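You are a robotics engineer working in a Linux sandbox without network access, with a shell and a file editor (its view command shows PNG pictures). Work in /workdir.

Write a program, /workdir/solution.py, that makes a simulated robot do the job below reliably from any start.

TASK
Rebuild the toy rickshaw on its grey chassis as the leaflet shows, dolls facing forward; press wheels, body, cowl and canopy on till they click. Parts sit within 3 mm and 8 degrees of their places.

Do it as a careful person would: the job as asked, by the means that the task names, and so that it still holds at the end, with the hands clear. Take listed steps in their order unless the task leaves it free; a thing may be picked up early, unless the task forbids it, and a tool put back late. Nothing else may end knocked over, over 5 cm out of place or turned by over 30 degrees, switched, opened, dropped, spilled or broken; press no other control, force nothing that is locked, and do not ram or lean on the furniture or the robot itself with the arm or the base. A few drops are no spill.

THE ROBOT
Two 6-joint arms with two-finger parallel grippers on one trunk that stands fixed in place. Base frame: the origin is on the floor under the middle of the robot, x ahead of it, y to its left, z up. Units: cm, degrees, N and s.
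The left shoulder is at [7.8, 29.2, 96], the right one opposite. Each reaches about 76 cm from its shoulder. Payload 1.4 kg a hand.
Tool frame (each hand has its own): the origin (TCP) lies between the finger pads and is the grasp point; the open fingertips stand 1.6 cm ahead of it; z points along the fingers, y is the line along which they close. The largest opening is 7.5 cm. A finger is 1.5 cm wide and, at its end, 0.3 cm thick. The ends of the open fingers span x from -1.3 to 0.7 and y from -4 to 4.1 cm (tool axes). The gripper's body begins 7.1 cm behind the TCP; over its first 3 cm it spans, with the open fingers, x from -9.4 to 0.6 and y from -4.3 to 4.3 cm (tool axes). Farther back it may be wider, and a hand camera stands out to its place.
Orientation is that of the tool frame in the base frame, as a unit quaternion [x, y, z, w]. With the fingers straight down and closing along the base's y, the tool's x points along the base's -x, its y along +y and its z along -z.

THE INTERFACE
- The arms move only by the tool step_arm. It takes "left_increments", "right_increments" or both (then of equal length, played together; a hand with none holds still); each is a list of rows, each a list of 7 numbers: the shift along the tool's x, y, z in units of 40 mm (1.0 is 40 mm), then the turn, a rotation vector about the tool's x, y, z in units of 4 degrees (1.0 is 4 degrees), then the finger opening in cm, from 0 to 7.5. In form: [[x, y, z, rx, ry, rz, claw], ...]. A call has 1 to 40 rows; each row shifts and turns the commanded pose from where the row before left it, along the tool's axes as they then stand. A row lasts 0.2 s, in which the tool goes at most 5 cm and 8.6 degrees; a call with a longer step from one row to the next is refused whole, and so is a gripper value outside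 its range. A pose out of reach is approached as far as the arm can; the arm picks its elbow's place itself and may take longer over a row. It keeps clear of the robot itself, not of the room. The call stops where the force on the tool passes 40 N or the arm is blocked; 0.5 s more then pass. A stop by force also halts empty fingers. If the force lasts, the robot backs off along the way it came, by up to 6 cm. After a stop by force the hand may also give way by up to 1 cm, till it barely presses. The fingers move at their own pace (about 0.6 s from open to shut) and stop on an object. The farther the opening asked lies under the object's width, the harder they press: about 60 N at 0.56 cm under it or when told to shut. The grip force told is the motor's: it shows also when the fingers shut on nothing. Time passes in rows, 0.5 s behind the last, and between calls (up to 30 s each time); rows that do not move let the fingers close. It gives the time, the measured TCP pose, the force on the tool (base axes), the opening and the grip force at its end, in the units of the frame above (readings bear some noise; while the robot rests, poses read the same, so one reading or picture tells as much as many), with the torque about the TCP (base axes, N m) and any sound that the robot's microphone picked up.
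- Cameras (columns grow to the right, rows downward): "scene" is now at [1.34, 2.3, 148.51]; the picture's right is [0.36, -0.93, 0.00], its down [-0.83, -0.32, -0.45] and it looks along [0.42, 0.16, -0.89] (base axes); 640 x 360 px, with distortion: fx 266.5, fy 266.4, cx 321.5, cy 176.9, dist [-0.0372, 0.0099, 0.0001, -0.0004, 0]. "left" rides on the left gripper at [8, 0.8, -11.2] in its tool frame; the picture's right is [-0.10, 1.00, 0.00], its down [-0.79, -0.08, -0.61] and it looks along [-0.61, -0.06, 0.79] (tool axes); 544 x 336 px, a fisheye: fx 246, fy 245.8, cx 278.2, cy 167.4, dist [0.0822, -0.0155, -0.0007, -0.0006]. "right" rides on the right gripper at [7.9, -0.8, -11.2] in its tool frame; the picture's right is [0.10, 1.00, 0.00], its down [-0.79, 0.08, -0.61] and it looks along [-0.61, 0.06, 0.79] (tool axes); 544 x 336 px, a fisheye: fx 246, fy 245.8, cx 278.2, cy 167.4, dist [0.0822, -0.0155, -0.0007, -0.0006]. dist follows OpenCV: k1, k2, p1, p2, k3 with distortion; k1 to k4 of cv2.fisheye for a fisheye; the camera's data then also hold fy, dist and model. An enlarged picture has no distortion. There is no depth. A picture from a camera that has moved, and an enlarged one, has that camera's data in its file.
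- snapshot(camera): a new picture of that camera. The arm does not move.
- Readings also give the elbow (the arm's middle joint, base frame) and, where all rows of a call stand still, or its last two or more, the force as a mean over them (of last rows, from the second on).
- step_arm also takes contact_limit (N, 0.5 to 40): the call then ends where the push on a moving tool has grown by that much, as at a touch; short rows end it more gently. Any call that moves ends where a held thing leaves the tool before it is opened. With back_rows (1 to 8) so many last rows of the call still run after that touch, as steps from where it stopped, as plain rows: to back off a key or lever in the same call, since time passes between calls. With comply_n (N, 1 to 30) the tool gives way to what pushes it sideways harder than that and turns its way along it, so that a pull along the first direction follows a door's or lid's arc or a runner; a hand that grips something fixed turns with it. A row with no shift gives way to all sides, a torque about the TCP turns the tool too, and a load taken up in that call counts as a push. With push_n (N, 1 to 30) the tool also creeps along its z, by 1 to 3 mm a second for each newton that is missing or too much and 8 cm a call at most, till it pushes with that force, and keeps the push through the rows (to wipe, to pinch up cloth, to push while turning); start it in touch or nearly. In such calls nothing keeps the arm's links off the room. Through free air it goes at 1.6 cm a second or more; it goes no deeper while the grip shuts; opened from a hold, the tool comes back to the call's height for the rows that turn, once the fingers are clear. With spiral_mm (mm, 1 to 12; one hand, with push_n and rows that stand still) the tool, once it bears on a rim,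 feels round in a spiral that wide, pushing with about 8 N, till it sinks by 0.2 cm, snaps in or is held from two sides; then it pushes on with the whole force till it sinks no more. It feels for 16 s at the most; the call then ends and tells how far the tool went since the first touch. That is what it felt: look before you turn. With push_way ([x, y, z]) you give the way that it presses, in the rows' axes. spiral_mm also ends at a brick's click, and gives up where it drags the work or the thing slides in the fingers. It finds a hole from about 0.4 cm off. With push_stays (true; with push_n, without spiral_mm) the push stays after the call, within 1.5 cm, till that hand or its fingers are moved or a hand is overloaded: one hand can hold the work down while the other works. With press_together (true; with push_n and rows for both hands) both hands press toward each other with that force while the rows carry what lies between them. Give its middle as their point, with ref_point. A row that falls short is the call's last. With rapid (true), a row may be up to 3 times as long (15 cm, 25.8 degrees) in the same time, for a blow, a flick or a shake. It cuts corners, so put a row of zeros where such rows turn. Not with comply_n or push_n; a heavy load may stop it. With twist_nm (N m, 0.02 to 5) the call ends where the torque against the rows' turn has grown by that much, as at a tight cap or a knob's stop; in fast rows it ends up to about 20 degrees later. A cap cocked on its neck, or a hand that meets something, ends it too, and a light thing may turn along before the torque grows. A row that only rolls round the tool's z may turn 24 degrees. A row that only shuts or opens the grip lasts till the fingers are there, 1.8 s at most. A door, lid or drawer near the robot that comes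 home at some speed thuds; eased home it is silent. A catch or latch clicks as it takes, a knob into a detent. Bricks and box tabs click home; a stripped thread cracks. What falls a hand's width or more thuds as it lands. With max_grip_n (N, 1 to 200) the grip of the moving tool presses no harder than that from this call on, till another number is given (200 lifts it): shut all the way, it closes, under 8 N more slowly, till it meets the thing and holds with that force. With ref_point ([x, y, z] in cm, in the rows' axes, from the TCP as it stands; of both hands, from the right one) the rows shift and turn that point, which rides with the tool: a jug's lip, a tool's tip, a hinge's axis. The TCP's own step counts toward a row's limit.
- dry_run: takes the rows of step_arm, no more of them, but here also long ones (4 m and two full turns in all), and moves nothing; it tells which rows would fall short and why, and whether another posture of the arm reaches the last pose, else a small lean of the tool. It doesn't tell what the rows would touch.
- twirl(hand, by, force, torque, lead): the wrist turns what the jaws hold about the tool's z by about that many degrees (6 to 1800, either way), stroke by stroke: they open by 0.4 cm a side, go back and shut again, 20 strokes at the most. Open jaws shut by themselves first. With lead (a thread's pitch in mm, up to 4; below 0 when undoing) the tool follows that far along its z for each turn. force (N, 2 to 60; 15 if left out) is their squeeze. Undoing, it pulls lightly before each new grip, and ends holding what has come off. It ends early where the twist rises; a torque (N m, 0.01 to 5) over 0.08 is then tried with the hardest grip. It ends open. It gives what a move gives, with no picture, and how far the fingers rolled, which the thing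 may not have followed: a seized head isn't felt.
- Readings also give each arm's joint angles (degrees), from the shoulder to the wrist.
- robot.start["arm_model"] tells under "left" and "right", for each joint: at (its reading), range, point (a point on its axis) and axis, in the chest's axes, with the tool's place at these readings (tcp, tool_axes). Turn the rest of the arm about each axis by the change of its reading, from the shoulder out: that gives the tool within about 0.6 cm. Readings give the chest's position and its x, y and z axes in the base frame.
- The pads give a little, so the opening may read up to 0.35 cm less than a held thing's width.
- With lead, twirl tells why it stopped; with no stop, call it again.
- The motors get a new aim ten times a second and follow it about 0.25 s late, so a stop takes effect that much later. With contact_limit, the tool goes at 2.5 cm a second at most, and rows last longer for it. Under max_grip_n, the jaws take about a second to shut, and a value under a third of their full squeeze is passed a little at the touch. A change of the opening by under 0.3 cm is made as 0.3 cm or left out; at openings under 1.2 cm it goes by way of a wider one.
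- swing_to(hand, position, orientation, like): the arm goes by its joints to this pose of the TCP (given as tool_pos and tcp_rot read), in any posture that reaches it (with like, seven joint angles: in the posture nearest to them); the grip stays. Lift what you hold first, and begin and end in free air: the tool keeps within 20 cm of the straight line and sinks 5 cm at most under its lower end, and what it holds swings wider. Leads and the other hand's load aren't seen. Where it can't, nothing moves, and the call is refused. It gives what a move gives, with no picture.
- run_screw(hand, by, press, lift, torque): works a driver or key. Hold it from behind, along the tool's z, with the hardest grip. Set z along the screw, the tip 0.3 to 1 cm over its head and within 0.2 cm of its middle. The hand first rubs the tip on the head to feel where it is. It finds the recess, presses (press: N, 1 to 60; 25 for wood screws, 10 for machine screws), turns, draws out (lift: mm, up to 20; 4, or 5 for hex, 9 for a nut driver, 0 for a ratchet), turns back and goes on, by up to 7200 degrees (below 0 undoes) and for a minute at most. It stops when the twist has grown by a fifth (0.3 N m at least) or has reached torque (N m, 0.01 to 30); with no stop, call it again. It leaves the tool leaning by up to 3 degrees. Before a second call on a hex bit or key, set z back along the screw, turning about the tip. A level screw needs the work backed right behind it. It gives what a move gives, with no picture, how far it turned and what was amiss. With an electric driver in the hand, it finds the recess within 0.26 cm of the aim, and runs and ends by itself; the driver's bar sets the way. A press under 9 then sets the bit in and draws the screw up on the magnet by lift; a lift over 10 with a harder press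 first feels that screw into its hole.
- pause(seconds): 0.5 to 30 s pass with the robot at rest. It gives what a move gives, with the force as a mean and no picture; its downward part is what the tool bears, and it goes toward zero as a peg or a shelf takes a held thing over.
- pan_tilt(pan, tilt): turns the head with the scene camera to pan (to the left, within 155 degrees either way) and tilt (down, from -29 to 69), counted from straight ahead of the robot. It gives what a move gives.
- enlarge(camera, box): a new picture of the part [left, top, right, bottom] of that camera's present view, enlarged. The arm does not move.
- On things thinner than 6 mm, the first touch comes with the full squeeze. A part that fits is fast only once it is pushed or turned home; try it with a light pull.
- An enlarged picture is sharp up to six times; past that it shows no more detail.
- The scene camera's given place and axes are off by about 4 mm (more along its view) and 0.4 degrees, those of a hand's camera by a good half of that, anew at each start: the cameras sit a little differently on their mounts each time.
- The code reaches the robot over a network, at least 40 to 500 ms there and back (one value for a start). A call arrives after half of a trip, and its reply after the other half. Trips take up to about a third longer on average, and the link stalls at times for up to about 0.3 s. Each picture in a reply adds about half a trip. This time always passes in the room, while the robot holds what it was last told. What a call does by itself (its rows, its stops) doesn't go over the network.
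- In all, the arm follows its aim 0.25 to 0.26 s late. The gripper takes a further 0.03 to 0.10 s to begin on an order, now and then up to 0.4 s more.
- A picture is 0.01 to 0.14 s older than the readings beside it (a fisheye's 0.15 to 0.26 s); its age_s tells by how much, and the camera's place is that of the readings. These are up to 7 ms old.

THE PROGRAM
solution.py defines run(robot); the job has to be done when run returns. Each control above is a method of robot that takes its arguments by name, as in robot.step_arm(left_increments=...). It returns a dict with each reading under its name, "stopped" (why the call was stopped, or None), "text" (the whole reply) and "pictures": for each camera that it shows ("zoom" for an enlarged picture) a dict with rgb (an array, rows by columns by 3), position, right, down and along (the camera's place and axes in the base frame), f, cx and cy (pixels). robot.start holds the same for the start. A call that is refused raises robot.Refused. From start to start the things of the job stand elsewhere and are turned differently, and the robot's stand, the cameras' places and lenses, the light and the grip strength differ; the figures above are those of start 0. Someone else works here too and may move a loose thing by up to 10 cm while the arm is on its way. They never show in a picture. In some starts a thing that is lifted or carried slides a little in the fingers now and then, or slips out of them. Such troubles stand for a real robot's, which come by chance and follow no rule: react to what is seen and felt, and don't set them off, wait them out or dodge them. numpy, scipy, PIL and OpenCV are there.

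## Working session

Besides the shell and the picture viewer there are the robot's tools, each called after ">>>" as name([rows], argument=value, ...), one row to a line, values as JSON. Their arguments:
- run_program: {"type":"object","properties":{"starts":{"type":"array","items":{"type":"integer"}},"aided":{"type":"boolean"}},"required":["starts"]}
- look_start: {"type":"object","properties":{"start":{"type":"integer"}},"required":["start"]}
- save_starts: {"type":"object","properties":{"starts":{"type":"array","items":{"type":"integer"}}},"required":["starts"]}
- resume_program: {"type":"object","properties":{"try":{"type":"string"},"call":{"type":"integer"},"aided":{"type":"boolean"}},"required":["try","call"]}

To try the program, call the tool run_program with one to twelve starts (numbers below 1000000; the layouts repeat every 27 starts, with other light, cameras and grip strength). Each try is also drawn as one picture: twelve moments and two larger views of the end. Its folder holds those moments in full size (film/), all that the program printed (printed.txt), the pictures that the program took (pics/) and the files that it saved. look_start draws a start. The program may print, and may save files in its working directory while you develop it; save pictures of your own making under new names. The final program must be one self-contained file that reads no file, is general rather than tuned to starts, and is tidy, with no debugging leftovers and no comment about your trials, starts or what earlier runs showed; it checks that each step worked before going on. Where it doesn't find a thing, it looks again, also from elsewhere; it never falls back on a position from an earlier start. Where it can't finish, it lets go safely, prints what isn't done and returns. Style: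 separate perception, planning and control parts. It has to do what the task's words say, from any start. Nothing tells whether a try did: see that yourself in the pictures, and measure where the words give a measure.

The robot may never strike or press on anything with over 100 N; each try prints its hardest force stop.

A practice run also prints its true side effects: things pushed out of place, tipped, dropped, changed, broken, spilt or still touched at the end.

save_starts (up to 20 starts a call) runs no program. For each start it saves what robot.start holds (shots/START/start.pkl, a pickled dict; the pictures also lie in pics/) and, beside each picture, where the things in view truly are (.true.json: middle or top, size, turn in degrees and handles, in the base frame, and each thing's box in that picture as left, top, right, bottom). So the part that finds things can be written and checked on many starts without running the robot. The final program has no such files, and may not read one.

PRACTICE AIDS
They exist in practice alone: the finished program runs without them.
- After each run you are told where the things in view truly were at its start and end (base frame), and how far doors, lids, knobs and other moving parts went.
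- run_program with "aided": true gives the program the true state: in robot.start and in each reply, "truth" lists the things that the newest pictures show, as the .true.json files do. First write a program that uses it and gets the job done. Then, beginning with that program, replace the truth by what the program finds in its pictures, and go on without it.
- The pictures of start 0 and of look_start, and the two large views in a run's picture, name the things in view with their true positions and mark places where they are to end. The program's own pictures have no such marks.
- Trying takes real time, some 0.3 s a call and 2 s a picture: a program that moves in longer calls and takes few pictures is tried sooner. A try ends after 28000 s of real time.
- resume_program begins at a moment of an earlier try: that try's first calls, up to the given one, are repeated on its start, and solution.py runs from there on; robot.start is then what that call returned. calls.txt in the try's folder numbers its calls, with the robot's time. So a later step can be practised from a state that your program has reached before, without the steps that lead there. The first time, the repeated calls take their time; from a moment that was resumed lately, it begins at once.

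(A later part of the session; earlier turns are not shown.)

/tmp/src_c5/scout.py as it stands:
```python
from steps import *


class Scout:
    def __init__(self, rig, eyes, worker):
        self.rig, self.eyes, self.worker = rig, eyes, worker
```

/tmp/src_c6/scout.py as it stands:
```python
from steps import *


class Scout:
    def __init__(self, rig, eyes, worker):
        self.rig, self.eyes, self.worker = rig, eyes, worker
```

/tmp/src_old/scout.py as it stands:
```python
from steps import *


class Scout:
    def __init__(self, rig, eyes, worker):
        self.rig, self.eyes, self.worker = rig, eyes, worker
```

```bash
cd /workdir; cat src/spot.py src/scout.py
```

```text
import cv2
import numpy as np
from geo import *
from vision import *
from parts import HEAD


def resemblance(seen, colours):
    """How much tones, taken relative to the table's, look like each of some colours lit from above: from 0 to 1."""
    wanted = 0.75 * (tones(colours) - tones(COLOURS["table"]))
    off, strength, hue = seen[..., None, :] - wanted, norm(wanted[:, 1:]), unit(wanted[:, 1:] + 1e-6)
    paler, beside = np.sum(off[..., 1:] * hue, -1), off[..., 1] * hue[:, 1] - off[..., 2] * hue[:, 0]
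    misfit = (off[..., 0] / 0.33) ** 2 + (paler / (0.07 + 0.35 * strength)) ** 2 + (beside / (0.07 + 0.15 * strength)) ** 2
    return np.exp(-0.5 * misfit) * np.clip(norm(seen)[..., None] / norm(wanted) * 4 - 0.8, 0, 1)


def bareness(seen):
    """How much such tones look like the table, a tray or a faint shadow on them."""
    return np.clip((seen[..., 0] + 0.45) / 0.35, 0, 1) * np.clip((0.4 - norm(seen[..., 1:])) / 0.2, 0, 1)


def swollen(image, pixels):
    return cv2.dilate(image, cv2.getStructuringElement(cv2.MORPH_ELLIPSE, (2 * int(pixels) + 1,) * 2))


def facing(picture, shape, poses, others):
    """For some turns of a doll about its axis, how well its skin and hair lie where the picture shows them."""
    head, steps = apply(poses[0], HEAD), np.linspace(-0.75, 0.75, 30)
    axes, disc = frame_along(head, (0, 1, 0)), np.array([(a, b, 0) for a in steps for b in steps if np.hypot(a, b) < 0.75])
    rays = unit(head + disc @ axes.T)
    rays = rays[first_hits(others, rays)[0] > norm(head)]
    white = np.median(picture.tones[picture.tones[..., 0] >= np.percentile(picture.tones[..., 0], 80)], 0)
    warmth = (picture.sample(picture.pixels(rays)[None])[0] - white) @ (0, 1, -1) if len(rays) else np.zeros(0)
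    skin = [np.all(first_hits([(shape, t)], rays)[1] == COLOURS["skin"], 1) for t in poses]
    return skin @ np.clip((warmth - 0.22) / 0.12, -1, 1)


class Overview:
    """A picture of the table from above, made ready for seeking things in it. Poses are in the camera's frame."""

    STRIDE = 3

    def __init__(self, picture, table, known):
        self.picture = picture
        self.pixels = np.stack(np.meshgrid(*(np.arange(1, size, self.STRIDE) for size in picture.size)), -1)
        self.rays = picture.rays(self.pixels)
        self.update(table, known)
        self.scale = picture.focal[0] / np.percentile(self.distances(self.rays, 0), 30)
        coarse, size = picture.sample(self.pixels, picture.blurred(1.4)), self.scale / self.STRIDE
        white = np.median(coarse[(coarse[..., 0] >= np.percentile(coarse[..., 0], 65))], 0)
        light = cv2.morphologyEx(coarse[..., 0], cv2.MORPH_CLOSE, np.ones((int(9 * size),) * 2))
        light = cv2.GaussianBlur(np.maximum(light, white[0] - 0.3), (0, 0), 2 * size)
        self.tones = picture.tones - white
        self.tones[..., 0] += white[0] - cv2.resize(light, tuple(picture.size))

    def update(self, table, known):
        """`table` is a level pose on the table's top; `known` holds the shapes and poses of what is known to be there."""
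        self.table, self.known = table, known
        self.cover = first_hits(known, self.rays.reshape(-1, 3))[0].reshape(self.rays.shape[:2])

    def distances(self, rays, height):
        """How far along each ray it is to this height over the table."""
        return (self.table[:3, 3] @ self.table[:3, 2] + height) / np.minimum(rays @ self.table[:3, 2], -0.05)

    def shows(self, points, margin=4):
        """Which points are in the picture and not behind anything known."""
        pixels = self.picture.pixels(points)
        cells = np.clip(pixels // self.STRIDE, 0, np.array(self.cover.shape[::-1]) - 1).astype(int)
        return self.picture.inside(pixels, margin) & (self.cover[cells[..., 1], cells[..., 0]] > norm(points) - 1)

    def seen(self, pixels, blur):
        return self.picture.sample(pixels, cv2.GaussianBlur(self.tones, (0, 0), blur))

    def spots(self, shape, likely, count):
        """Rays toward the patches that have the colours and the size of a shape. `likely` is a test for points."""
        size, distances = shape.reach * self.scale / self.STRIDE, self.distances(self.rays, 1.2)
        alike = resemblance(self.seen(self.pixels, 1), shape.main_colours).astype(np.float32)
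        ends = np.rint(2 * size * (1 + turn("z", np.arange(0, 180, 15))[:, None, :2, 0] * [[1], [-1]])).astype(int)
        rods = [cv2.line(np.zeros((int(4 * size) + 2,) * 2, np.uint8), *map(tuple, pair.tolist()), 1) for pair in ends]
        alike -= np.max([cv2.morphologyEx(swollen(alike, 1), cv2.MORPH_OPEN, rod) for rod in rods], 0).reshape(alike.shape)
        alike = np.maximum(alike, 0) * (1 - swollen(np.uint8(self.cover < distances + 1), 1))[..., None]
        near, far = (cv2.GaussianBlur(alike, (0, 0), share * size).reshape(alike.shape) for share in (0.35, 1.3))
        merit = np.sqrt(np.maximum(near - far, 0)).mean(-1)
        peaks = (merit >= swollen(merit, 0.6 * size)) & (merit > 0.12)
        peaks[peaks] = likely(apply(inv(self.table), self.rays[peaks] * distances[peaks, None]))
        return self.rays[peaks][np.argsort(-merit[peaks])[:count]]

    def guesses(self, shape, ray):
        """Tries a shape in each rest and heading near a ray; gives merits and unlike poses, the best first."""
        cell, inner, slide = shape.reach / 10, 12, 5
        axes, distance = frame_along(ray, (0, 1, 0)), self.distances(ray, 1.2)
        steps = np.arange(-inner - slide, inner + slide + 1) * cell
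        rays = unit(ray * distance + steps[:, None, None] * axes[:, 0] + steps[:, None] * axes[:, 1])
        pixels = self.picture.pixels(rays)
        seen = self.seen(pixels, max(0.5, 0.35 * cell * self.scale))
        colours, kinds = np.unique(shape.colours, axis=0, return_inverse=True)
        layers = np.dstack([resemblance(seen, colours), bareness(seen)])
        cover = np.where(self.picture.inside(pixels), first_hits(self.known, rays.reshape(-1, 3))[0].reshape(rays.shape[:2]), 0)
        layers[np.isfinite(cover), -1] = 0.75
        layers[cover < distance + 1, :-1] = 0.25
        windows = np.lib.stride_tricks.sliding_window_view(layers, (2 * inner + 1,) * 2, (0, 1)).reshape((2 * slide + 1) ** 2, -1)
        shifts, core, found = rays[inner:-inner, inner:-inner].reshape(-1, 3), rays[slide:-slide, slide:-slide].reshape(-1, 3), []
        for rest, _ in shape.rests:
            height = apply(rest, shape.middle)[2] + 0.2
            alike = (shape.alike or 24) if abs(rest[2, 2]) > 0.9 else 1
            for turned in pose(axes=self.table[:3, :3]) @ turn("z", np.arange(0, 360 / alike, 15)) @ rest:
                turned[:3, 3] = -turned[:3, :3] @ shape.middle
                t = pose(ray * self.distances(ray, height)) @ turned
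                depth, solid = shape.cast(inv(t)[:3, 3], core @ t[:3, :3])
                within = np.isfinite(depth)
                ring = swollen(np.uint8(within).reshape(2 * inner + 1, -1), 2).ravel() - within
                inside = (kinds.ravel()[solid] == np.arange(len(colours))[:, None]) * within
                merits = windows[:, :inside.size] @ inside.ravel() / within.sum() * (windows[:, inside.size:] @ ring / ring.sum())
                best = shifts[merits.argmax()]
                found.append((merits.max() + 0.03 * (rest[2, 2] > 0.9), pose(best * self.distances(best, height)) @ turned))
        unlike = []
        for merit, t in sorted(found, key=lambda entry: -entry[0]):
            if all(angle_between(t, shape.nearest_alike(other, t)) > 50 for _, other in unlike):
                unlike.append((merit, t))
        return unlike

    def proof(self, picture, shape, guesses, doubt):
        """Fits guesses in a sharper picture; gives the best fit if it is good. `doubt` is that of the table's pose."""
        best, rating = None, 0
        for count, (merit, t) in enumerate(guesses[:10]):
            if merit < 0.6 * guesses[0][0] or best and (best.agreement > 0.96 or best.agreement < min(0.15 * count, 0.6)):
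                break
            middle = apply(t, shape.middle)
            level, sight = (inv(t) @ pose(middle, axes) for axes in (self.table[:3, :3], frame_along(middle, (0, 1, 0))))
            lever = adjoint(inv(t @ level) @ self.table)
            unsure, aside = np.sqrt(np.diag(lever @ doubt @ lever.T)), 0.1 + 0.04 * shape.reach
            covariance = spread((aside, aside, 0.35 + 1.2 * unsure[2]), 0, sight)
            fit = best_fit(picture, shape, t, covariance + spread(0, (*(2.5 + np.degrees(unsure[3:5])), 8), level), self.known)
            if fit.merit + 0.3 * merit > rating and fit.extent > 1.5 * shape.reach and self.has_room(shape, fit.pose):
                best, rating = fit, fit.merit + 0.3 * merit
        return best if best and best.merit > 0.72 else None

    def has_room(self, shape, t):
        """Whether a shape can be at a pose, and is mostly in sight there."""
        skin = np.column_stack([apply(t, shape.skin[:, :3]), shape.skin[:, 3]])
        return self.shows(skin[:, :3]).mean() > 0.6 and all(other.gap(at, skin) > -0.45 for other, at in self.known)

    def ridges(self, sign):
        """For eight directions, how much each pixel looks like a thin line on pale ground: bright, or with sign -1 dark."""
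        light, width, maps = self.tones[..., 0], max(2.0, (0.3 + 0.08 * sign) * self.scale), []
        offsets = np.stack(np.meshgrid(*[np.arange(-12, 13)] * 2, 0), -1)[:, :, 0]
        for axes in turn("z", np.arange(8) * 22.5)[:, :3, :3]:
            along, across, _ = np.moveaxis(offsets @ axes, -1, 0)
            strips = [np.exp(-0.5 * (along / 3) ** 2 - 0.5 * ((across - side * width) / 0.6) ** 2) for side in (0, -1, 1)]
            middle, *sides = (cv2.filter2D(light, -1, strip / strip.sum()) for strip in strips)
            ridge = np.maximum(np.min(sign * (middle - np.array(sides)), 0) - 0.008, 0)
            maps.append(np.float32(ridge / (ridge + 0.015) * (np.min(sides, 0) > -0.35)))
        return np.maximum(maps - np.roll(maps, 4, 0), 0)

    def traces(self, shape, headings):
        """The poses in which a standing shape's lines and prints suit the picture best, with the share that is seen."""
        sign, points, tangents = shape.lines
        layers = [*self.ridges(sign), *(np.float32(resemblance(self.tones, [COLOURS[colour]])[..., 0]) for colour, _ in shape.prints)]

        def scores(poses, slack):
            maps = np.array([cv2.GaussianBlur(swollen(layer, slack * self.scale), (0, 0), 0.5 + 0.3 * slack * self.scale) for layer in layers])

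            def support(here, layer):
                columns, rows = np.moveaxis(np.clip(self.picture.pixels(here) + 0.5, 0, self.picture.size - 1).astype(int), -1, 0)
                return np.mean((maps[layer, rows, columns] - 0.12 - 0.1 * slack) * self.shows(here), 1)

            for batch in np.array_split(poses.astype(np.float32), 1 + len(poses) // 3000):
                here, there = (apply(batch, p) for p in (points, points + 0.3 * tangents))
                ways = np.rint(heading(self.picture.pixels(there) - self.picture.pixels(here)) / 22.5).astype(int) % 8
                yield support(here, ways) + sum(support(apply(batch, spots), 8 + n) / 3 for n, (_, spots) in enumerate(shape.prints))

        spots = np.stack(np.meshgrid(np.arange(30, 95, 1.5), np.arange(-50, 70, 1.5), 0), -1).reshape(-1, 3)
        poses = (self.table @ pose(spots)[self.picture.inside(self.picture.pixels(apply(self.table, spots)))][:, None]
                 @ turn("z", headings)).reshape(-1, 4, 4)
        merit, best = np.concatenate(list(scores(poses, 0.9))), []
        while len(best) < 4 and np.isfinite(merit).any():
            best.append(poses[merit.argmax()])
            merit[apart(poses, best[-1]) < 4] = -np.inf
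        best = np.reshape(best, (-1, 4, 4))
        for slack, width in ((0.45, 1), (0.2, 0.5), (0.1, 0.25), (0, 0.12), (0, 0.05)) if len(best) else ():
            twists = SCATTER[:500] * width * [0.7, 0.7, 0.5, 0.02, 0.02, 0.04]
            poses = best[:, None] @ pose(twists[:, :3], rot(twists[:, 3:]))
            merit = np.concatenate(list(scores(poses.reshape(-1, 4, 4), slack))).reshape(len(best), -1)
            best = poses[np.arange(len(best)), merit.argmax(1)]
        return sorted(zip(merit.max(-1, initial=0), best), key=lambda entry: -entry[0]) if len(best) else []

    def brink(self, points):
        """The table's front edge: the nearest long step in lightness before some points on the table.
        Gives a level pose on it whose x points to the table, in the table's frame; or None."""
        lines = shift(y=points[:, 1].mean()) @ pose(np.outer(np.arange(12, 60, 0.25), (1, 0, 0)))[:, None] @ turn("z", np.arange(-15, 15, 0.5))
        lines = lines[apply(inv(lines), points)[..., 0].min(-1) > 1]
        on, off = (apply(self.table @ lines, np.outer(np.arange(-36, 37, 1.5), (0, 1, 0)) + [x, 0, 0]) for x in (0.45, -0.45))
        shown = self.shows(on) & self.shows(off)
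        steps = np.subtract(*(self.picture.sample(self.picture.pixels(side))[..., 0] for side in (on, off))) if len(lines) else shown
        shares = np.sum(np.clip(steps / 0.08, 0, 1) * shown, 1) / np.maximum(shown.sum(1), 20)
        clear = shares > max(0.55, 0.85 * shares.max(initial=0))
        return lines[clear][np.argmax((lines[:, 0, 3] + 20 * shares)[clear])] if clear.any() else None
import functools
import numpy as np
from scipy.ndimage import gaussian_filter
from geo import *
from spot import *
from steps import *


class Finder:
    """Goes through one overview of a hand: checks the known things in it and seeks the lost ones."""

    def __init__(self, eyes, hand, point):
        self.rig, self.eyes, self.hand = eyes.rig, eyes, hand
        self.view = Overview(hand.picture(point, 0.62 * norm(point - hand.camera.pose[:3, 3])), *self.expected())

    def expected(self, but=()):
        """The table, and the things whose places are well known, as the camera should see them."""
        seen = inv(self.hand.camera.pose)
        return seen @ self.rig.table.pose, [(thing.shape, seen @ thing.pose) for thing in self.rig.scenery if thing not in but
                                            and self.vagueness(thing) < 0.6 + thing.shape.reach / 20]

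    def vagueness(self, thing):
        return np.sqrt(np.linalg.eigvalsh(self.rig.belief.doubt(self.hand.camera, thing)[:3, :3])[-1])

    def go_through(self):
        loose = sorted((thing for thing in self.rig.things if not thing.holder and thing.shape.lines is None),
                       key=lambda thing: -thing.shape.reach)
        traced = self.trace(LEAFLET, np.arange(-40, 41, 4), 0.27), self.trace(TRAY, np.arange(0, 180, 5), 0.3)
        for thing in loose:
            if thing.found and thing.parent is self.rig.table:
                self.check(thing)
        for index, thing in enumerate(loose):
            if not thing.found and all(other.found for other in loose[:index] if other.shape is thing.shape):
                self.seek(thing)
        if not traced[1]:
            self.trace(TRAY, np.arange(0, 180, 5), 0.3)
        self.view.update(*self.expected())

    def trace(self, shape, headings, least):
        """Finds the leaflet or the trays; tells whether one was seen."""
        rig, camera, left = self.rig, self.hand.camera, [thing for thing in self.rig.things if thing.shape is shape]
        self.view.update(*self.expected(left))
        taken = []
        for merit, t in self.view.traces(shape, headings):
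            if merit < least or not left or any(norm((t - other)[:3, 3]) < 22 for other in taken):
                continue
            taken.append(t)
            thing = min(left, key=lambda thing: norm((thing.pose - camera.pose @ t)[:3, 3]) if thing.found else 22)
            left.remove(thing)
            t = shape.nearest_alike(t, inv(camera.pose) @ thing.pose)
            noise = np.sqrt(0.5 / merit) * np.array([(0.3, 0.3, 0.5), (1.5, 1.5, 1)])
            if thing.found and rig.belief.surprise(camera, thing, t, *noise) < 5:
                rig.belief.tell(camera, thing, t, *noise)
            elif not thing.found or merit > 1.3 * least:
                self.enter(thing, t, spread(*noise))
                settle(rig, thing)
        return bool(taken)

    def enter(self, thing, t, covariance):
        thing.place(self.hand.camera, t, covariance)
        thing.attach(self.rig.table)
        thing.found = True

    def is_near(self, thing, points):
        """Which points on the table may be where a thing was last seen."""
        return norm((points - apply(thing.local, thing.shape.middle))[:, :2]) < 1.5 + 3 * self.vagueness(thing)

    def twins(self, thing):
        return [other for other in self.rig.things if other.shape is thing.shape and other is not thing and other.found
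                and not other.holder]

    def check(self, thing):
        """Measures a thing that is in sight. If it is not clearly where it should be, it is recognised anew."""
        camera, belief = self.hand.camera, self.rig.belief
        self.view.update(*self.expected(thing.members))
        if not self.in_sight(thing.shape, inv(camera.pose) @ thing.pose, 0.8):
            return
        picture = self.vagueness(thing) < 0.6 and self.hand.picture(thing.middle, thing.shape.reach + 2)
        clear = picture and self.eyes.fit(picture, self.hand, thing).agreement > 0.85
        fit = not clear and (picture or not self.twins(thing)) and self.recognise(thing, functools.partial(self.is_near, thing))
        if fit:
            fit.pose = thing.shape.nearest_alike(fit.pose, inv(camera.pose) @ thing.pose)
            if belief.surprise(camera, thing, fit.pose, 0.4, (4, 4, 90 if thing.shape.round else 4)) > 4:
                return self.take_in(thing, fit)
        if picture:
            thing.found = self.eyes.take_in(picture, self.hand, thing) is not False
        elif fit:
            thing.loosen(spread(0, (0, 0, 90 * thing.shape.round)))
            belief.absorb(camera, thing, fit)

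    def seek(self, thing):
        def likely(points):
            taken = [self.is_near(twin, points) for twin in self.twins(thing)]
            return (distances_out(self.rig, points).min(0) < 70) & (points[:, 0] > 15) & ~np.any(taken, 0)

        self.view.update(*self.expected())
        fit = self.recognise(thing, likely)
        if fit:
            self.take_in(thing, fit)

    def take_in(self, thing, fit):
        self.enter(thing, fit.pose, spread(2, 20))
        self.rig.belief.absorb(self.hand.camera, thing, fit)
        settle(self.rig, thing)

    def in_sight(self, shape, t, share):
        points, lens = apply(t, shape.skin[:, :3]), self.hand.lens
        return np.mean(self.view.shows(points) & lens.inside(lens.pixels(points))) > share

    def recognise(self, thing, likely):
        """Enlarges the places that look most like a thing with all that sits on it; gives the fit that proves it there."""
        shape = functools.reduce(lambda whole, part: whole.joined(part.shape, inv(thing.pose) @ part.pose), thing.members[1:], thing.shape)
        view, camera = self.view, self.hand.camera
        places = [view.guesses(shape, ray) for ray in view.spots(shape, likely, 8)]
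        places = [guesses for guesses in places if guesses[0][0] > 0.27 and self.in_sight(shape, guesses[0][1], 0.6)]
        for guesses in sorted(places, key=lambda guesses: -guesses[0][0])[:3]:
            picture = self.hand.picture(apply(camera.pose @ guesses[0][1], shape.middle), shape.reach + 2)
            fit = view.proof(picture, shape, guesses, self.rig.belief.doubt(camera, self.rig.table))
            if fit:
                return fit
        return None


def settle(rig, thing):
    """Takes in that a thing lies flat on the table or in a tray, if it looks so."""
    trays = [tray for tray in rig.things if tray.shape is TRAY and tray.found]
    beyond = min((np.max(np.abs(apply(inv(tray.pose) @ thing.pose, thing.shape.corners)[:, :2]) - TRAY.high[:2], 1) for tray in trays),
                 key=np.min, default=np.ones(1))
    if thing.shape.lines is not None or beyond.min() > 0 and len(trays) == 2:
        height, cm, degrees = 0, 0.03, 0.5
    elif beyond.max() < 0:
        height, cm, degrees = TRAY_FLOOR, 0.03, 0.5
    else:
        height, cm, degrees = TRAY_FLOOR / 2 + 0.4 * (beyond.min() < 0), 0.35, 3
    foot = max((thing.free_spin() @ inv(rest) for rest, _ in thing.shape.rests), key=lambda foot: (thing.local @ foot)[2, 2])
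    now = thing.local @ foot
    flat = shift(*now[:2, 3], height) @ turn("z", heading(now[:3, 0]))
    if thing.shape.lines is not None or rig.belief.surprise(rig.table, thing, flat, (30, 30, 0.15 + cm), (1 + degrees, 1 + degrees, 90), foot) < 3.5:
        rig.belief.tell(rig.table, thing, flat, (30, 30, cm), (degrees, degrees, 90), foot)


class Scout:
    """Chooses where the hands look, till everything is found."""

    def __init__(self, rig, eyes, worker):
        self.rig, self.eyes, self.worker = rig, eyes, worker
        for name, shape in (("leaflet", LEAFLET), ("tray", TRAY), ("tray", TRAY), ("block", BLOCK)):
            Thing(rig, name, shape)
        self.looks = []

    @property
    def lost(self):
        return [thing for thing in self.rig.things if not thing.found and thing.shape is not BLOCK]

    def survey(self):
        """Finds the things and the table's extent. Both hands look at the middle, so that they agree on it."""
        rig = self.rig
        self.search()
        found = [thing for thing in rig.things if thing.found and thing.shape is not LEAFLET]
        if not found:
            raise Trouble("nothing is found on the table")
        brinks = []
        for hand in rig.hands:
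            points = np.vstack([apply(thing.local, thing.shape.corners) for thing in found])
            finder = self.look(hand, np.r_[(points.min(0) + points.max(0))[:2] / 2 - (4, 0), rig.level], lambda sights: 0)
            brinks.append(finder and Overview(hand.picture(), *finder.expected()).brink(points))
        rig.ground, rig.fences = bounds(rig, points, [brink for brink in brinks if brink is not None])
        self.search()

    def search(self, thorough=False):
        """Looks where lost things are likeliest, from ever other sides; if thorough, at the whole table."""
        rig, unseen = self.rig, np.ones(GROUND.shape[:2])
        for tray in rig.things:
            if tray.shape is TRAY and any(thing.parent and norm(thing.middle - tray.middle) < 17 for thing in self.lost):
                tray.found = False
        sought = set(self.lost)
        for count in range(10):
            wanted = [thing for thing in self.lost if thing.shape.pinches or count < 5]
            if not wanted and not (thorough and np.mean(unseen[rig.ground > 0]) > 0.25 and count < 5):
                break
            ground = np.dstack([GROUND, np.full(unseen.shape, rig.level + 1)])
            screens = [(thing.shape, thing.pose) for thing in rig.scenery if isinstance(thing, Thing) and not thing.holder]
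            odds = unseen * lying_odds(rig, wanted, ground, screens)
            point = ground[np.unravel_index(gaussian_filter(odds, 7, mode="constant").argmax(), odds.shape)]
            nearby = odds * np.exp(-(norm(ground - point) / 12) ** 2) * np.random.default_rng(0).uniform(size=odds.shape)
            spots = ground.reshape(-1, 3)[np.argsort(-nearby, None)[:24]]
            for hand in sorted(rig.hands, key=lambda hand: norm((point - hand.chain.base)[:2]) + 25 * bool(hand.load)):
                finder = self.look(hand, point, lambda sights: 8 * hidden(spots, sights, screens) if screens else 0)
                if finder:
                    unseen[finder.view.shows(apply(inv(hand.camera.pose), ground), 25)] *= 0.05
                    break
            unseen[norm(ground - point) < 10] *= 0.7
            sought.update(self.lost)
        for thing in sought:
            if thing.found:
                settle(rig, thing)
            for part in thing.members[1:] if not thing.found else ():
                part.found = False

    def look(self, hand, point, wish):
        """Looks down on a point from a new side and goes through what is seen; gives None if the hand can't get there."""
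        self.get_ready(hand, point)
        if not self.worker.view(hand, point, lambda sights: 12 * (1 + sights[:, 2]) + wish(sights) + self.staleness(point, sights), (44, 38, 50, 30)):
            return None
        self.looks.append((point, unit(point - hand.camera.pose[:3, 3])))
        finder = Finder(self.eyes, hand, point)
        finder.go_through()
        return finder

    def get_ready(self, hand, point):
        """Clears the room over a point for a hand, and shuts its fingers so that they hide less."""
        column = np.array([(*point[:2], point[2] + height, 12) for height in (10, 25, 40)])
        for each in self.rig.hands:
            self.worker.rise(each)
        if gap_between(Room(hand).mate, column) < 4:
            self.worker.make_way(self.rig.other(hand), column)
        hand.claw = 0

    def staleness(self, point, sights):
        """What it costs to look at a point as it has been looked at lately."""
        return sum(3 * np.exp(-(norm(point - earlier) / 10) ** 2 - (angle_to(sights, sight) / 22) ** 2) for earlier, sight in self.looks[-8:])

    def face(self, doll):
        """Finds which way a doll faces: from its sides, and best from its front."""
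        rig, merits, spins = self.rig, 0, turn("z", np.arange(0, 360, 4))
        hand = min(rig.hands, key=lambda hand: norm(doll.middle - hand.chain.base) + 25 * bool(hand.load))
        screens = [(thing.shape, thing.pose) for thing in rig.scenery if isinstance(thing, Thing) and thing is not doll]
        self.get_ready(hand, doll.middle)
        for count in range(3):
            head = apply(doll.pose, HEAD)
            if not self.worker.view(hand, head, lambda sights: 12 * (sights[:, 2] + 0.45) ** 2 + 12 * hidden(head[None], sights, screens)
                                    + 3 * count * (sights @ doll.pose[:3, 0]) + self.staleness(head, sights)):
                continue
            self.looks.append((head, unit(head - hand.camera.pose[:3, 3])))
            picture = hand.picture(doll.middle, 4)
            doll.loosen(spread(0, (0, 0, 15)))
            if not self.eyes.take_in(picture, hand, doll):
                doll.found = False
                raise Trouble(f"the {doll.name} is not where it was")
            merits += facing(picture, doll.shape, inv(hand.camera.pose) @ doll.pose @ spins, self.eyes.others(hand, doll))
            doll.reframe(spins[merits.argmax()])
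            merits = np.roll(merits, -merits.argmax())
            doll.loosen(spread(0, (0, 0, 5)))
            self.eyes.take_in(picture, hand, doll)
            if count and self.looks[-1][1] @ doll.pose[:3, 0] < -0.4:
                break
```

```bash
cd /workdir; cat src/parts.py src/vision.py
```

```text
import functools
from shapes import *


def peg(x, y, low, top, colour):
    return lathe([(0.29, low), (0.29, top - 0.15), (0.18, top)], colour, (x, y, 0), sides=12)


def stub(x, inner, outer):
    return lathe([(0.25, inner), (0.25, outer - 0.12), (0.16, outer)], "steel", (x, 0, 0.7), "y", 12, 0.3)


def bevelled(x, y, z, colour, bevel=0.15):
    """A key that narrows at its top."""
    return Solid([*box(x, y, (z[0], z[1] - bevel), colour).points,
                  *box((x[0] + bevel, x[1] - bevel), y - bevel, z, colour).points], colour)


def arch(x, z, inner, outer, y, colour):
    angles = np.radians(np.linspace(25, 155, 7))
    return [slab([(x + r * np.cos(a), z + r * np.sin(a)) for a in pair for r in (inner, outer)], y, colour)
            for pair in zip(angles, angles[1:])]


def dome(radius, low, colour, at, axis="z", rings=7, sides=20, trust=1.0):
    """The part of a ball that lies more than `low` beyond its middle."""
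    angles = np.linspace(np.arcsin(low / radius), 1.53, rings)
    return lathe(zip(radius * np.cos(angles), radius * np.sin(angles)), colour, at, axis, sides, trust)


HEAD = (0, 0, 3.235)


def doll(colour):
    return Shape([lathe([(0.86, 0), (0.89, 0.3), (0.89, 1.8), (0.67, 2.3), (0.3, 2.55)], colour, sides=24),
                  dome(0.825, -0.8, "skin", HEAD, rings=12), dome(0.85, 0.41, "hair", HEAD, rings=5),
                  dome(0.845, -0.16, "hair", HEAD, "x").moved(turn("z", 180)),
                  *mirrored(dome(0.107, -0.09, "hair", (0.72, 0.28, 3.3), "x", 4, 6, 0.5))], across(1.2, 1.78, 0), round_=True)


def across(height, width, cost):
    """Pinches from all sides of something round."""
    return [((0, 0, height), (np.cos(a), np.sin(a), 0), width, cost) for a in np.radians(range(0, 180, 30))]


CHASSIS = Shape([
    box((0, 12.9), 2.5, (0, 1.2), "grey", 0.03), box((12.9, 15.5), 0.365, (0.02, 1.2), "black"),
    box((-0.28, 0), 2.38, (0.28, 0.81), "black"), bevelled((8.5, 9.27), 0.84, (1.2, 1.93), "grey"),
    *mirrored(stub(2.82, 2.5, 3.3), stub(14.73, 0.365, 1.19), peg(3.52, 1.3, 1.2, 2, "grey"), peg(12.01, 1.3, 1.2, 2, "grey"))],
    [((x, 0, 0.6), "y", 5.0, abs(x - 7.5) / 4) for x in (1.0, 4.8, 6.0, 7.2, 8.6, 10.2, 11.6)])
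WHEEL = Shape([lathe([(1.55, 0), (1.7, 0.22), (1.7, 0.87), (1.55, 1.02)], "black", sides=32),
               lathe([(1.1, 0.9), (1.1, 1.025)], "hub", sides=24, trust=0.5),
               lathe([(0.3, -0.005), (0.3, 0.1)], "hole", sides=12, trust=0.7)],
              across(0.55, 3.4, 0), alike=0, round_=True)
BODY = Shape([
    box(3.5, 2.5, (0, 0.9), "black"), box((-3.5, -3.14), 2.5, (0.9, 3.2), "black"),
    box((3.15, 3.5), 2.5, (0.9, 2.4), "black"), box((-3.76, -3.5), 2.76, (2.45, 2.7), "black"),
    box((-0.09, 0.21), 0.8, (0.9, 1.5), "black"), box((-3.53, -3.5), 1.02, (1.04, 1.79), "yellow"),
    *mirrored(slab([(-3.5, 0.9), (-3.5, 3.2), (0.81, 3.2), (1.41, 2.0), (1.41, 0.9)], (2.14, 2.5), "black"),
              slab([(1.41, 0.9), (1.41, 1.37), (3.15, 2.4), (3.5, 2.4), (3.5, 0.9)], (2.14, 2.5), "black"),
              box((-3.5, 0.6), (2.5, 2.76), (2.45, 2.7), "black"), *arch(-0.7, -0.485, 2.02, 2.24, (2.5, 3.71), "black"),
              box((-3.56, -3.5), (1.4, 2.25), (1.15, 2.0), "red"))],
    [((-0.3, 0, 2.57), "y", 5.52, 0), ((2.7, 0, 0.9), "y", 5.0, 2), ((3.325, 0, 1.8), "x", 0.35, 3),
     ((-3.2, 1.9, 1.6), "z", 3.2, 4), ((-3.2, -1.9, 1.6), "z", 3.2, 4)])
COWL = Shape([
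    box((-1.5, 0.9), 2.5, (0, 2.68), "black"), lathe([(0.29, 2.66), (0.29, 2.685)], "hole", (-0.9, 0, 0), sides=12),
    *mirrored(lathe([(0.425, 0.9), (0.34, 1.03), (0.13, 1.09)], "lamp", (0, 2.01, 1.975), "x", 12)),
    slab([(0.9, 1.48), (0.9, 1.77), (2.53, 1.87), (3.72, 1.57), (4.19, 1.18)], 1.59, "orange")],
    [((-0.2, 0, 1.6), "y", 5.0, 0), ((-0.3, 0, 2.3), "x", 2.4, 2), *(((-0.3, y, 1.34), "z", 2.68, 2) for y in (-1.7, 0, 1.7))])
SEAT = Shape([box(1.2, 1.49, (0, 1.99), "brown", 0.08), box((-1.49, -1.11), 1.49, (0.92, 3.2), "brown", 0.12),
              peg(0, 0, 1.99, 2.79, "brown")],
             [((-0.1, 0, 1.4), "y", 2.98, 0), ((-0.15, 0, 1.5), "x", 2.69, 1), ((-1.3, 0, 2.7), "x", 0.38, 3)])
BENCH = Shape([box((-1.83, 1.06), 2.05, (0, 1.3), "red", 0.16), box((-1.83, -1.12), 2.05, (1.27, 4.03), "red", 0.22),
               peg(0, 0, 1.3, 2.09, "red")],
              [((-1.475, 0, 3.2), "y", 4.1, 0), ((-0.4, 0, 0.65), "y", 4.1, 0.5), ((-1.475, 0, 3.2), "x", 0.71, 0.5),
               ((0, 1.3, 0.65), "z", 1.3, 2), ((0, -1.3, 0.65), "z", 1.3, 2)])
HANDLEBAR = Shape([lathe([(0.15, -0.9), (0.235, -0.77), (0.235, 0)], "steel", sides=12, trust=0.5),
                   lathe([(0.48, 0), (0.48, 1.19)], "lead"), lathe([(0.315, -1.7), (0.315, 1.7)], "lead", (0, 0, 1.47), "y", 12)],
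                  [*(((x, 0, 1.47), "y", 3.4, 0.5 + 5 * abs(x)) for x in (-0.15, 0, 0.15)), ((0, 0, 1.5), "x", 0.62, 1.5),
                   ((0, 0, 0.65), "x", 0.96, 0), ((0, 0, 0.55), "y", 0.96, 1.5), ((0, 0, 0.44), "z", 2.68, 3),
                   *(((0, y, 1.47), "z", 0.62, abs(y)) for y in (-1.5, -1.15, 1.15, 1.5))], alike=2)
DRIVER, PASSENGER = doll("green"), doll("pink")
QUARTER = np.radians(np.linspace(0, 90, 6))


def roof_rib(x, low, top):
    return [(x, side * y, z) for side in (-1, 1)
            for y, z in [(2.85, low), *zip(1.98 + 0.87 * np.cos(QUARTER), top - 0.69 + 0.69 * np.sin(QUARTER))]]


def screen_frame(low, top, y):
    return slab([(6.6 - 0.107 * z - back, z) for z in (low, top) for back in (0, 0.54)], y, "orange")


CANOPY = Shape([
    Solid([*(p for a in QUARTER for p in roof_rib(-5.13 - 1.47 * np.cos(a), 4, 4.54 + 1.07 * np.sin(a))),
           *roof_rib(-2.55, 4, 5.61)], "orange"),
    Solid([*roof_rib(-2.55, 4.8, 5.61), *roof_rib(4.9, 4.8, 5.61), *roof_rib(6.17, 4.69, 5.42)], "orange"),
    box((-6.6, -6.35), 2.6, (0, 4), "orange"), box((-6.62, -6.6), 1.4, (2.17, 3.57), "lead"),
    screen_frame(0, 0.67, 2.13), screen_frame(4.52, 5, 2.13), bevelled((-2.65, -0.85), 0.4, (5.61, 6.4), "orange"),
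    *mirrored(box((-6.6, -2.55), (2.6, 2.85), (0, 4), "orange"), screen_frame(0, 5, (2.13, 2.5)))],
    [((-1.0, 0, 4.85), "y", 5.65, 0.5), ((-3.2, 0, 4.0), "y", 5.65, 0), ((2.5, 0, 4.85), "y", 5.65, 2),
     ((-4.3, 1.7, 2.8), "z", 5.61, 3), ((-4.3, -1.7, 2.8), "z", 5.61, 3)])
SUITCASE = Shape([box(1.9, 1.3, (0, 1.59), "blue", 0.1), box((1.24, 1.58), 1.315, (0.06, 1.62), "strap"),
                  box((-1.58, -1.24), 1.315, (0.06, 1.62), "strap")],
                 [((0, 0, 0.85), "y", 2.6, 0), ((0, 0, 0.85), "x", 3.8, 0.3), ((0, 0, 0.795), "z", 1.59, 1)], alike=2)
BLOCK = Shape([box(0.9, 0.9, (0, 1.2), "wood")], alike=4)
PAGE = shift(z=0.2) @ turn("y", 30)
LEAFLET = Shape([slab([(0, 0), (19.3, 0), (15.1, 26.5), (0, 0.2)], 21, "paper")], spacing=1.0, lines=drawn(
    -1, *(apply(PAGE, [(0, -20, z), (0, 20, z)]) for z in (-0.16, 0.72, 9.56, 18.32, 27.12)),
    *(apply(PAGE, [(0, y, 1), (0, y, 27)]) for y in (-20.24, -10.16, 0, 10.16, 20.24))),
    prints=[(colour, apply(PAGE, [(0, y, z) for y, z in spots])) for colour, spots in (
        ("blue", [(5.1, 5.4), (-3.9, 7.9), (-13.3, 4.5), (1.1, 8.6)]),
        ("orange", [(15.6, 6.4), (-5.8, 6.8), (-1.9, 6), (-7.6, 3), (-11.3, 4.5), (-16, 4.5), (-19, 4.6), (14.7, 13.7)]),
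        ("black", [(16.3, 14.3), (-13.5, 23.3), (-2.5, 3.6), (8.7, 20.2), (3.8, 23.4), (-8.8, 21.8)]))])
TRAY_FLOOR = 0.4
TRAY = Shape([box(15.4, 10.9, (0, TRAY_FLOOR), "floor", trust=0), *mirrored(box(15.5, (10.6, 11), (0, 1.5), "table")),
              box((15.1, 15.5), 11, (0, 1.5), "table"), box((-15.5, -15.1), 11, (0, 1.5), "table")], alike=2, spacing=1.0,
             lines=drawn(1, *([(-14, y, 1.5), (14, y, 1.5)] for y in (-10.8, 10.8)), *([(x, -9.5, 1.5), (x, 9.5, 1.5)] for x in (-15.3, 15.3))))

BASE_PLATE = Shape([box((-20, 18), 38, (78, 86.5), "black", trust=0)])
UNSEEN = Shape([box((20, 120), 100, (0, 12), "black", trust=0), box((52, 120), 100, (0, 30), "black", trust=0),
                *mirrored(box((0, 120), (58, 100), (0, 80), "black", trust=0))])
WALL = Shape([box((0, 60), 150, (0, 80), "black", trust=0)])
MAST = Shape([box((-12, 0), 4, (86, 150), "black", trust=0)])

FINGER_SECTIONS = [  # z; then x and the inner and outer y of the front edge; then those of the back edge
    (1.52, 0.5, 0, 0.05, -0.25, 0.05, 0.1), (1.3, 0.65, 0, 0.25, -0.54, 0, 0.27), (0, 0.68, 0, 0.44, -1.7, 0, 0.49),
    (-1.5, 0.66, 0, 0.73, -3.06, 0.08, 0.76), (-3, 0.67, 0.16, 1.34, -4.39, 0.17, 1.41),
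    (-4.5, 0.66, 0.21, 1.97, -6.18, 0.32, 1.66), (-6.2, 0.66, 0.43, 2.58, -9.14, 0.3, 1.5)]


@functools.lru_cache(maxsize=64)
def gripper(width):
    """The hand at an opening, in the tool frame."""
    rings = [[(xf, width / 2 + a, z), (xf, width / 2 + b, z), (xb, width / 2 + c, z), (xb, width / 2 + d, z)]
             for z, xf, a, b, xb, c, d in FINGER_SECTIONS]
    pieces = [Solid(a + b, "finger", trust=float(a[0][2] > -2)) for a, b in zip(rings, rings[1:])]
    return Shape([*mirrored(*pieces), box((-9.4, 0.7), 5.5, (-10, -6.2), "finger", trust=0)], spacing=0.3)
import functools
import cv2
import numpy as np
from scipy.ndimage import gaussian_filter1d, grey_dilation, maximum_filter1d
from geo import *
from shapes import *


def tones(rgb):
    """Lightness and two colour differences, on a scale that shadows change little."""
    r, g, b = np.moveaxis(np.log(np.asarray(rgb, np.float32) + 40), -1, 0)
    return np.stack([(r + g + b) / 3, (r - g) * 0.9, (b - g) * 0.9], -1)


class Picture:
    """A camera picture with its lens; `pose` is the camera's place as the robot reads it."""

    def __init__(self, data):
        self.rgb = data["rgb"]
        self.pose = pose(data["position"], orthonormal(np.array([data["right"], data["down"], data["along"]]).T))
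        self.focal = np.array([data["f"], data.get("fy", data["f"])])
        self.centre = np.array([data["cx"], data["cy"]])
        self.fisheye = np.asarray(data["dist"]) if data.get("model") == "fisheye" else None
        self.size = np.array(self.rgb.shape[1::-1])
        self.tones, self.blurs = tones(cv2.GaussianBlur(self.rgb.astype(np.float32), (0, 0), 0.6)), {}

    def _bend(self, angle):
        return angle * (1 + sum(k * angle ** (2 * i + 2) for i, k in enumerate(self.fisheye)))

    def pixels(self, points):
        """Pixels of points given in the camera's frame."""
        if self.fisheye is None:
            return points[..., :2] / np.maximum(points[..., 2:], 1e-3) * self.focal + self.centre
        out = np.linalg.norm(points[..., :2], axis=-1, keepdims=True) + 1e-9
        angle = np.minimum(np.arctan2(out, points[..., 2:]), 1.7)
        return points[..., :2] / out * self._bend(angle) * self.focal + self.centre

    def rays(self, pixels):
        """Unit rays, in the camera's frame, through pixels."""
        flat = (np.asarray(pixels, float) - self.centre) / self.focal
        if self.fisheye is None:
            return unit(np.concatenate([flat, np.ones_like(flat[..., :1])], -1))
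        bent = np.linalg.norm(flat, axis=-1, keepdims=True) + 1e-9
        angles = np.linspace(0, 1.6, 400)
        angle = np.interp(bent, self._bend(angles), angles)
        return np.concatenate([flat / bent * np.sin(angle), np.cos(angle)], -1)

    def blurred(self, pixels):
        level = int(round(2 * np.log2(max(pixels, 0.5))))
        if level not in self.blurs:
            self.blurs[level] = cv2.GaussianBlur(self.tones, (0, 0), 2 ** (level / 2))
        return self.blurs[level]

    def inside(self, pixels, margin=2):
        return np.all((pixels > margin) & (pixels < self.size - 1 - margin), -1)

    def sample(self, pixels, image=None):
        pixels = pixels.astype(np.float32)
        return cv2.remap(self.tones if image is None else image, pixels[..., 0], pixels[..., 1], cv2.INTER_LINEAR,
                         borderMode=cv2.BORDER_REPLICATE)


def first_hits(placed, rays):
    """Depth and colour of what each ray from the camera meets; `placed` holds (shape, pose in the camera)."""
    depth, colour = np.full(len(rays), np.inf), np.tile(np.array(COLOURS["table"], float), (len(rays), 1))
    for shape, t in placed:
        hit, solid = shape.cast(inv(t)[:3, 3], rays @ t[:3, :3])
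        nearer = hit < depth
        depth[nearer], colour[nearer] = hit[nearer], shape.colours[solid[nearer]]
    return depth, colour


CLEAR_EDGE = 0.45  # the rating from which an edge counts in full


class Outline:
    """The edges of a shape that a picture should show, and how well the picture shows an edge beside each."""

    def __init__(self, picture, shape, t, others=(), most=420):
        point = apply(t, shape.point)
        ray = unit(point)
        local = ray @ t[:3, :3]
        facing_a, facing_b = -np.sum(shape.face_a * local, 1), -np.sum(shape.face_b * local, 1)
        rim = facing_a * facing_b < 0
        index = np.flatnonzero(rim | (shape.sharp & (facing_a > 0) & (facing_b > 0)))
        across = np.cross(shape.tangent[index], local[index])
        weight = np.linalg.norm(across, axis=1) * shape.length[index] * shape.trust[index]
        across = unit(across)
        across *= np.where(np.sum(across * (shape.face_a + shape.face_b)[index], 1) < 0, -1, 1)[:, None]
        normal = across @ t[:3, :3].T
        point = point[index] + normal * shape.radius[index, None]
        keep = np.flatnonzero(picture.inside(picture.pixels(point), 4) & (point[:, 2] > 1) & (weight > 0.01))
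        if len(keep) > 2 * most:
            weight *= len(keep) / (2 * most)
            keep = keep[np.linspace(0, len(keep) - 1, 2 * most).astype(int)]
        index, point, normal, weight = index[keep], point[keep], normal[keep], weight[keep]
        distance = np.linalg.norm(point, axis=1)
        rays = unit(np.vstack([point + 0.045 * normal, point - 0.045 * normal]))
        depth, colour = first_hits([(shape, t), *others], rays)
        depth = depth.reshape(2, -1) - distance
        contrast = -np.diff(tones(colour).reshape(2, -1, 3), axis=0)[0]
        distinct = np.linalg.norm(contrast, axis=1) > 0.25
        rim = rim[index]
        seen = (depth[0] > np.where(rim, -0.03, -0.25)) & (depth[1] > -0.45) & (depth[1] < 0.45)
        seen &= distinct | ~rim | (depth[0] > 0.15)
        glancing = rim & shape.sharp[index] & (np.maximum(facing_a, facing_b)[index] < 0.25)
        weight *= np.where(distinct, 1.0, 0.3) * np.where(glancing, 0.4, 1.0)
        self.index, self.weight, self.distinct, self.rim = index[seen], weight[seen], distinct[seen], rim[seen]
        self.point, self.normal, self.contrast = point[seen], normal[seen], contrast[seen]
        self.local_point, self.local_normal = apply(inv(t), self.point), self.normal @ t[:3, :3]
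        self.slopes = np.hstack([self.local_normal, np.cross(self.local_point, self.local_normal) * [1, 1, shape.alike > 0]])
        self.picture = picture
        self.pixel = picture.pixels(self.point)
        tangent = unit(picture.pixels(self.point + 0.01 * np.cross(self.normal, unit(self.point))) - self.pixel)
        outward = (picture.pixels(self.point + 0.01 * self.normal) - self.pixel) / 0.01
        outward -= tangent * np.sum(outward * tangent, 1, keepdims=True)
        self.scale = np.linalg.norm(outward, axis=1)
        self.tangent, self.outward = tangent, unit(outward)

    def __len__(self):
        return len(self.index)

    def doubt(self, covariance):
        """By how many cm the outline may be off if the pose has this covariance."""
        return np.sqrt(np.average(np.sum(self.slopes @ covariance * self.slopes, 1), weights=self.weight))

    def search(self, span):
        """Rates each step, up to `span` pixels to both sides of each point, as a place for its edge."""
        self.span = span = int(np.ceil(span)) + 3
        steps = np.arange(-span, span + 1)
        line = self.pixel[:, None] + steps[:, None] * self.outward[:, None]
        width = np.clip(0.07 * np.median(self.scale), 1.0, 3.0)
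        strips = [self.picture.sample(line + s * width * self.tangent[:, None]) for s in (-1, 0, 1)]
        slope = gaussian_filter1d(sum(strips) / 3, 0.9, axis=1, order=1, mode="nearest")
        plain = np.linalg.norm(slope, axis=2)
        signed = np.einsum("nsc,nc->ns", slope, unit(self.contrast))
        doubt = np.interp(np.linalg.norm(self.contrast, axis=1), [0.25, 0.5, 0.9], [1.0, 0.7, 0.25])
        strength = np.maximum(signed, doubt[:, None] * plain)
        askew = np.linalg.norm(strips[2] - strips[0], axis=2) / (2 * width)
        clear = np.maximum(strength - 0.8 * askew - 0.004, 0)
        full = 0.012 + 0.03 * np.sum(self.contrast ** 2, 1, keepdims=True)
        peak = strength >= maximum_filter1d(strength, 3, axis=1)
        self.rating = np.where(peak & self.picture.inside(line, 1), clear / (clear + full), 0)
        self.rating[:, [0, -1]] = 0
        bend = np.minimum(np.roll(strength, 1, 1) + np.roll(strength, -1, 1) - 2 * strength, -1e-9)
        self.place = steps + np.clip((np.roll(strength, 1, 1) - np.roll(strength, -1, 1)) / (2 * bend), -0.5, 0.5)
        return self

    def offsets(self, t):
        """How many pixels outward each edge point lies if the shape stands at `t`."""
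        moved = apply(t, self.local_point)
        return np.sum((self.picture.pixels(moved) - self.pixel) * self.outward, 1)

    def match(self, offsets, slack):
        """For each point, the way in pixels to its likeliest edge, and that edge's merit."""
        gap = self.place - offsets[:, None]
        merit = self.rating ** 2 * np.exp(-0.5 * (gap / slack) ** 2)
        best = merit.argmax(1)[:, None]
        return np.take_along_axis(gap, best, 1)[:, 0], np.take_along_axis(merit, best, 1)[:, 0]

    def likeness(self, poses, slack):
        """For each pose, how well the colours `slack` cm within and beyond the outline differ as they should."""
        chosen = np.flatnonzero(self.distinct)
        chosen = chosen[::1 + len(chosen) // 70]
        points = self.local_point[chosen] + np.multiply.outer((slack, -slack), self.local_normal[chosen])
        pixels = self.picture.pixels(apply(poses.astype(np.float32), points.reshape(-1, 3).astype(np.float32)))
        beyond, within = np.split(self.picture.sample(pixels, self.picture.blurred(0.4 * slack * np.median(self.scale))), 2, 1)
        contrast, weight = self.contrast[chosen], self.weight[chosen]
        found = np.einsum("mnc,nc->mn", beyond - within, unit(contrast).astype(np.float32))
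        return found / (np.abs(found) + 0.3 * norm(contrast)) @ weight / (weight.sum() + 1e-9)

    def agreement(self, t=None):
        """The share of the outline that has an edge right on it."""
        gap = self.place - (0 if t is None else self.offsets(t)[:, None])
        slack = np.maximum(1.2, 0.04 * self.scale)[:, None]
        found = np.max(np.minimum(self.rating / CLEAR_EDGE, 1) * (np.abs(gap) < slack), 1)
        return float(self.weight @ found / (self.weight.sum() + 1e-9))


SCATTER = np.vstack([np.zeros(6), np.random.default_rng(0).normal(size=(1999, 6))])


def scan(outline, shape, guess, covariance, count):
    """Tries ever nearer poses about a guess; gives the one whose colours look most like the picture, and how like."""
    middle = pose(shape.middle)
    root = np.linalg.cholesky(adjoint(inv(middle)) @ covariance @ adjoint(inv(middle)).T + 1e-10 * np.eye(6))
    best = np.zeros((1, 6))
    for slack, width, share in ((0.3, 1.4, 1), (0.2, 0.45, 3), (0.12, 0.15, 5)):
        tries = np.resize(best, (count // share, 6)) + width * SCATTER[:count // share]
        twists = tries @ root.T
        poses = guess @ middle @ pose(twists[:, :3], rot(twists[:, 3:])) @ inv(middle)
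        merit = outline.likeness(poses, slack) - 0.004 * np.sum(tries ** 2, 1)
        best = tries[np.argsort(-merit)[:6]]
    return poses[merit.argmax()], merit.max()


def alignments(outline, covariance):
    """A few small and unlike twists of a shape that bring much of its outline onto edges of the picture."""
    doubt, scale = outline.doubt(covariance), np.median(outline.scale)
    root = np.linalg.cholesky(covariance + 1e-10 * np.eye(6)) * min(1, 0.3 / doubt)
    outline.search(np.clip(3.2 * doubt, 0.15, 1) * scale)
    slopes = (outline.slopes * outline.scale[:, None] @ root).astype(np.float32)
    weight, steps = outline.weight / outline.weight.sum(), outline.rating.shape[1]
    best = np.zeros((1, 6))
    for slack, width, count, kept in ((0.09, 1.3, 2000, 8), (0.06, 0.35, 1000, 8), (0.04, 0.12, 660, 3)):
        reach = max(1, slack * scale)
        bell = -0.5 * (np.arange(-int(2.5 * reach), int(2.5 * reach) + 1) / reach) ** 2
        found = np.exp(grey_dilation(np.log(np.minimum(outline.rating / CLEAR_EDGE, 1) + 1e-9), structure=bell[None]))
        found[:, [0, -1]] = 0
        tries = np.resize(best, (count, 6)) + width * SCATTER[:count]
        offsets = tries.astype(np.float32) @ slopes.T
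        places = np.clip((offsets + outline.span + 0.5).astype(np.int32), 0, steps - 1) + steps * np.arange(len(found))
        merit = found.ravel()[places] @ weight - 0.004 * np.sum(tries ** 2, 1)
        order, chosen = np.argsort(-merit)[:300], []
        while len(order) and len(chosen) < kept:
            chosen.append(order[0])
            order = order[(offsets[order] - offsets[order[0]]) ** 2 @ weight > (0.07 * scale) ** 2]
        best = tries[chosen]
    return best[merit[chosen] > merit.max() - 0.08] @ root.T


class Fit:
    """The pose near `start` that suits both a shape's edges in a picture and a guess with its covariance."""

    def __init__(self, picture, shape, guess, covariance, others, start, slack):
        self.picture, self.shape, self.guess, self.others = picture, shape, guess, others
        self.pose, self.information, self.stiffness = start, np.zeros((6, 6)), np.linalg.inv(covariance)
        for slack in np.geomspace(slack, 0.042, 2 + (slack > 0.13)):
            self._settle(slack)

    def _settle(self, slack):
        outline = Outline(self.picture, self.shape, self.pose, self.others)
        self.extent, self.agreement = outline.weight.sum(), 0.0
        if len(outline) < 6:
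            return
        scale = np.median(outline.scale)
        outline.search(max(3.0, 2.5 * slack * scale))
        slopes = np.column_stack([outline.slopes, outline.rim]) * outline.scale[:, None]
        swelling = 0.0
        for narrowing in (1.0, 0.8, 0.6, 0.5, 0.4):
            reach = max(0.9, narrowing * slack * scale)
            gap, merit = outline.match(outline.offsets(self.pose) + swelling * slopes[:, 6], reach)
            weight = merit * outline.weight / (0.3 + (0.012 * scale) ** 2 + 0.1 * reach ** 2)
            normal, pull = (slopes.T * weight) @ slopes, slopes.T @ (weight * gap)
            firmness = 1 / (0.012 ** 2 + (0.3 / scale) ** 2)
            normal[6, 6] += firmness
            pull[6] -= firmness * swelling
            self.information = normal[:6, :6] - np.outer(normal[6, :6], normal[6, :6]) / normal[6, 6]
            normal[:6, :6] += self.stiffness
            pull[:6] -= self.stiffness @ self.twist
            step = np.linalg.solve(normal, pull)
            self.pose, swelling = self.pose @ twist_pose(step[:6]), swelling + step[6]
        self.agreement = outline.agreement(self.pose)

    @property
    def twist(self):
        return pose_twist(inv(self.guess) @ self.pose)

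    @property
    def surprise(self):
        """How many standard deviations the fit lies from the guess."""
        return float(np.sqrt(self.twist @ self.stiffness @ self.twist))

    @property
    def merit(self):
        return self.agreement - 0.004 * self.surprise ** 2


def best_fit(picture, shape, guess, covariance, others):
    """The best of the fits that begin at the guess, where the colours point, and where nearby edges do."""
    fit = functools.partial(Fit, picture, shape, guess, covariance, others)
    outline = Outline(picture, shape, guess, others, 130)
    doubt = outline.doubt(covariance) if len(outline) > 5 else 0
    slack = np.clip(2 * doubt, 0.1, 0.22)
    fits = [fit(guess, slack)]

    def best():
        return max((each for each in fits if each.extent >= 0.7 * fits[0].extent), key=lambda each: each.merit)

    if fits[0].agreement < 0.9 and doubt > 0.1 and outline.distinct.sum() > 8:
        fits.append(fit(scan(outline, shape, guess, covariance, 2000 if doubt > 0.25 else 600)[0], slack))
    if best().agreement < 0.9 and doubt > 0.03:
        near = best().pose if doubt > 0.3 else guess
        outline = Outline(picture, shape, near, others, 130)
        if len(outline) > 5:
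            fits += [fit(near @ twist_pose(twist), 0.1) for twist in alignments(outline, covariance)]
    return best()
```

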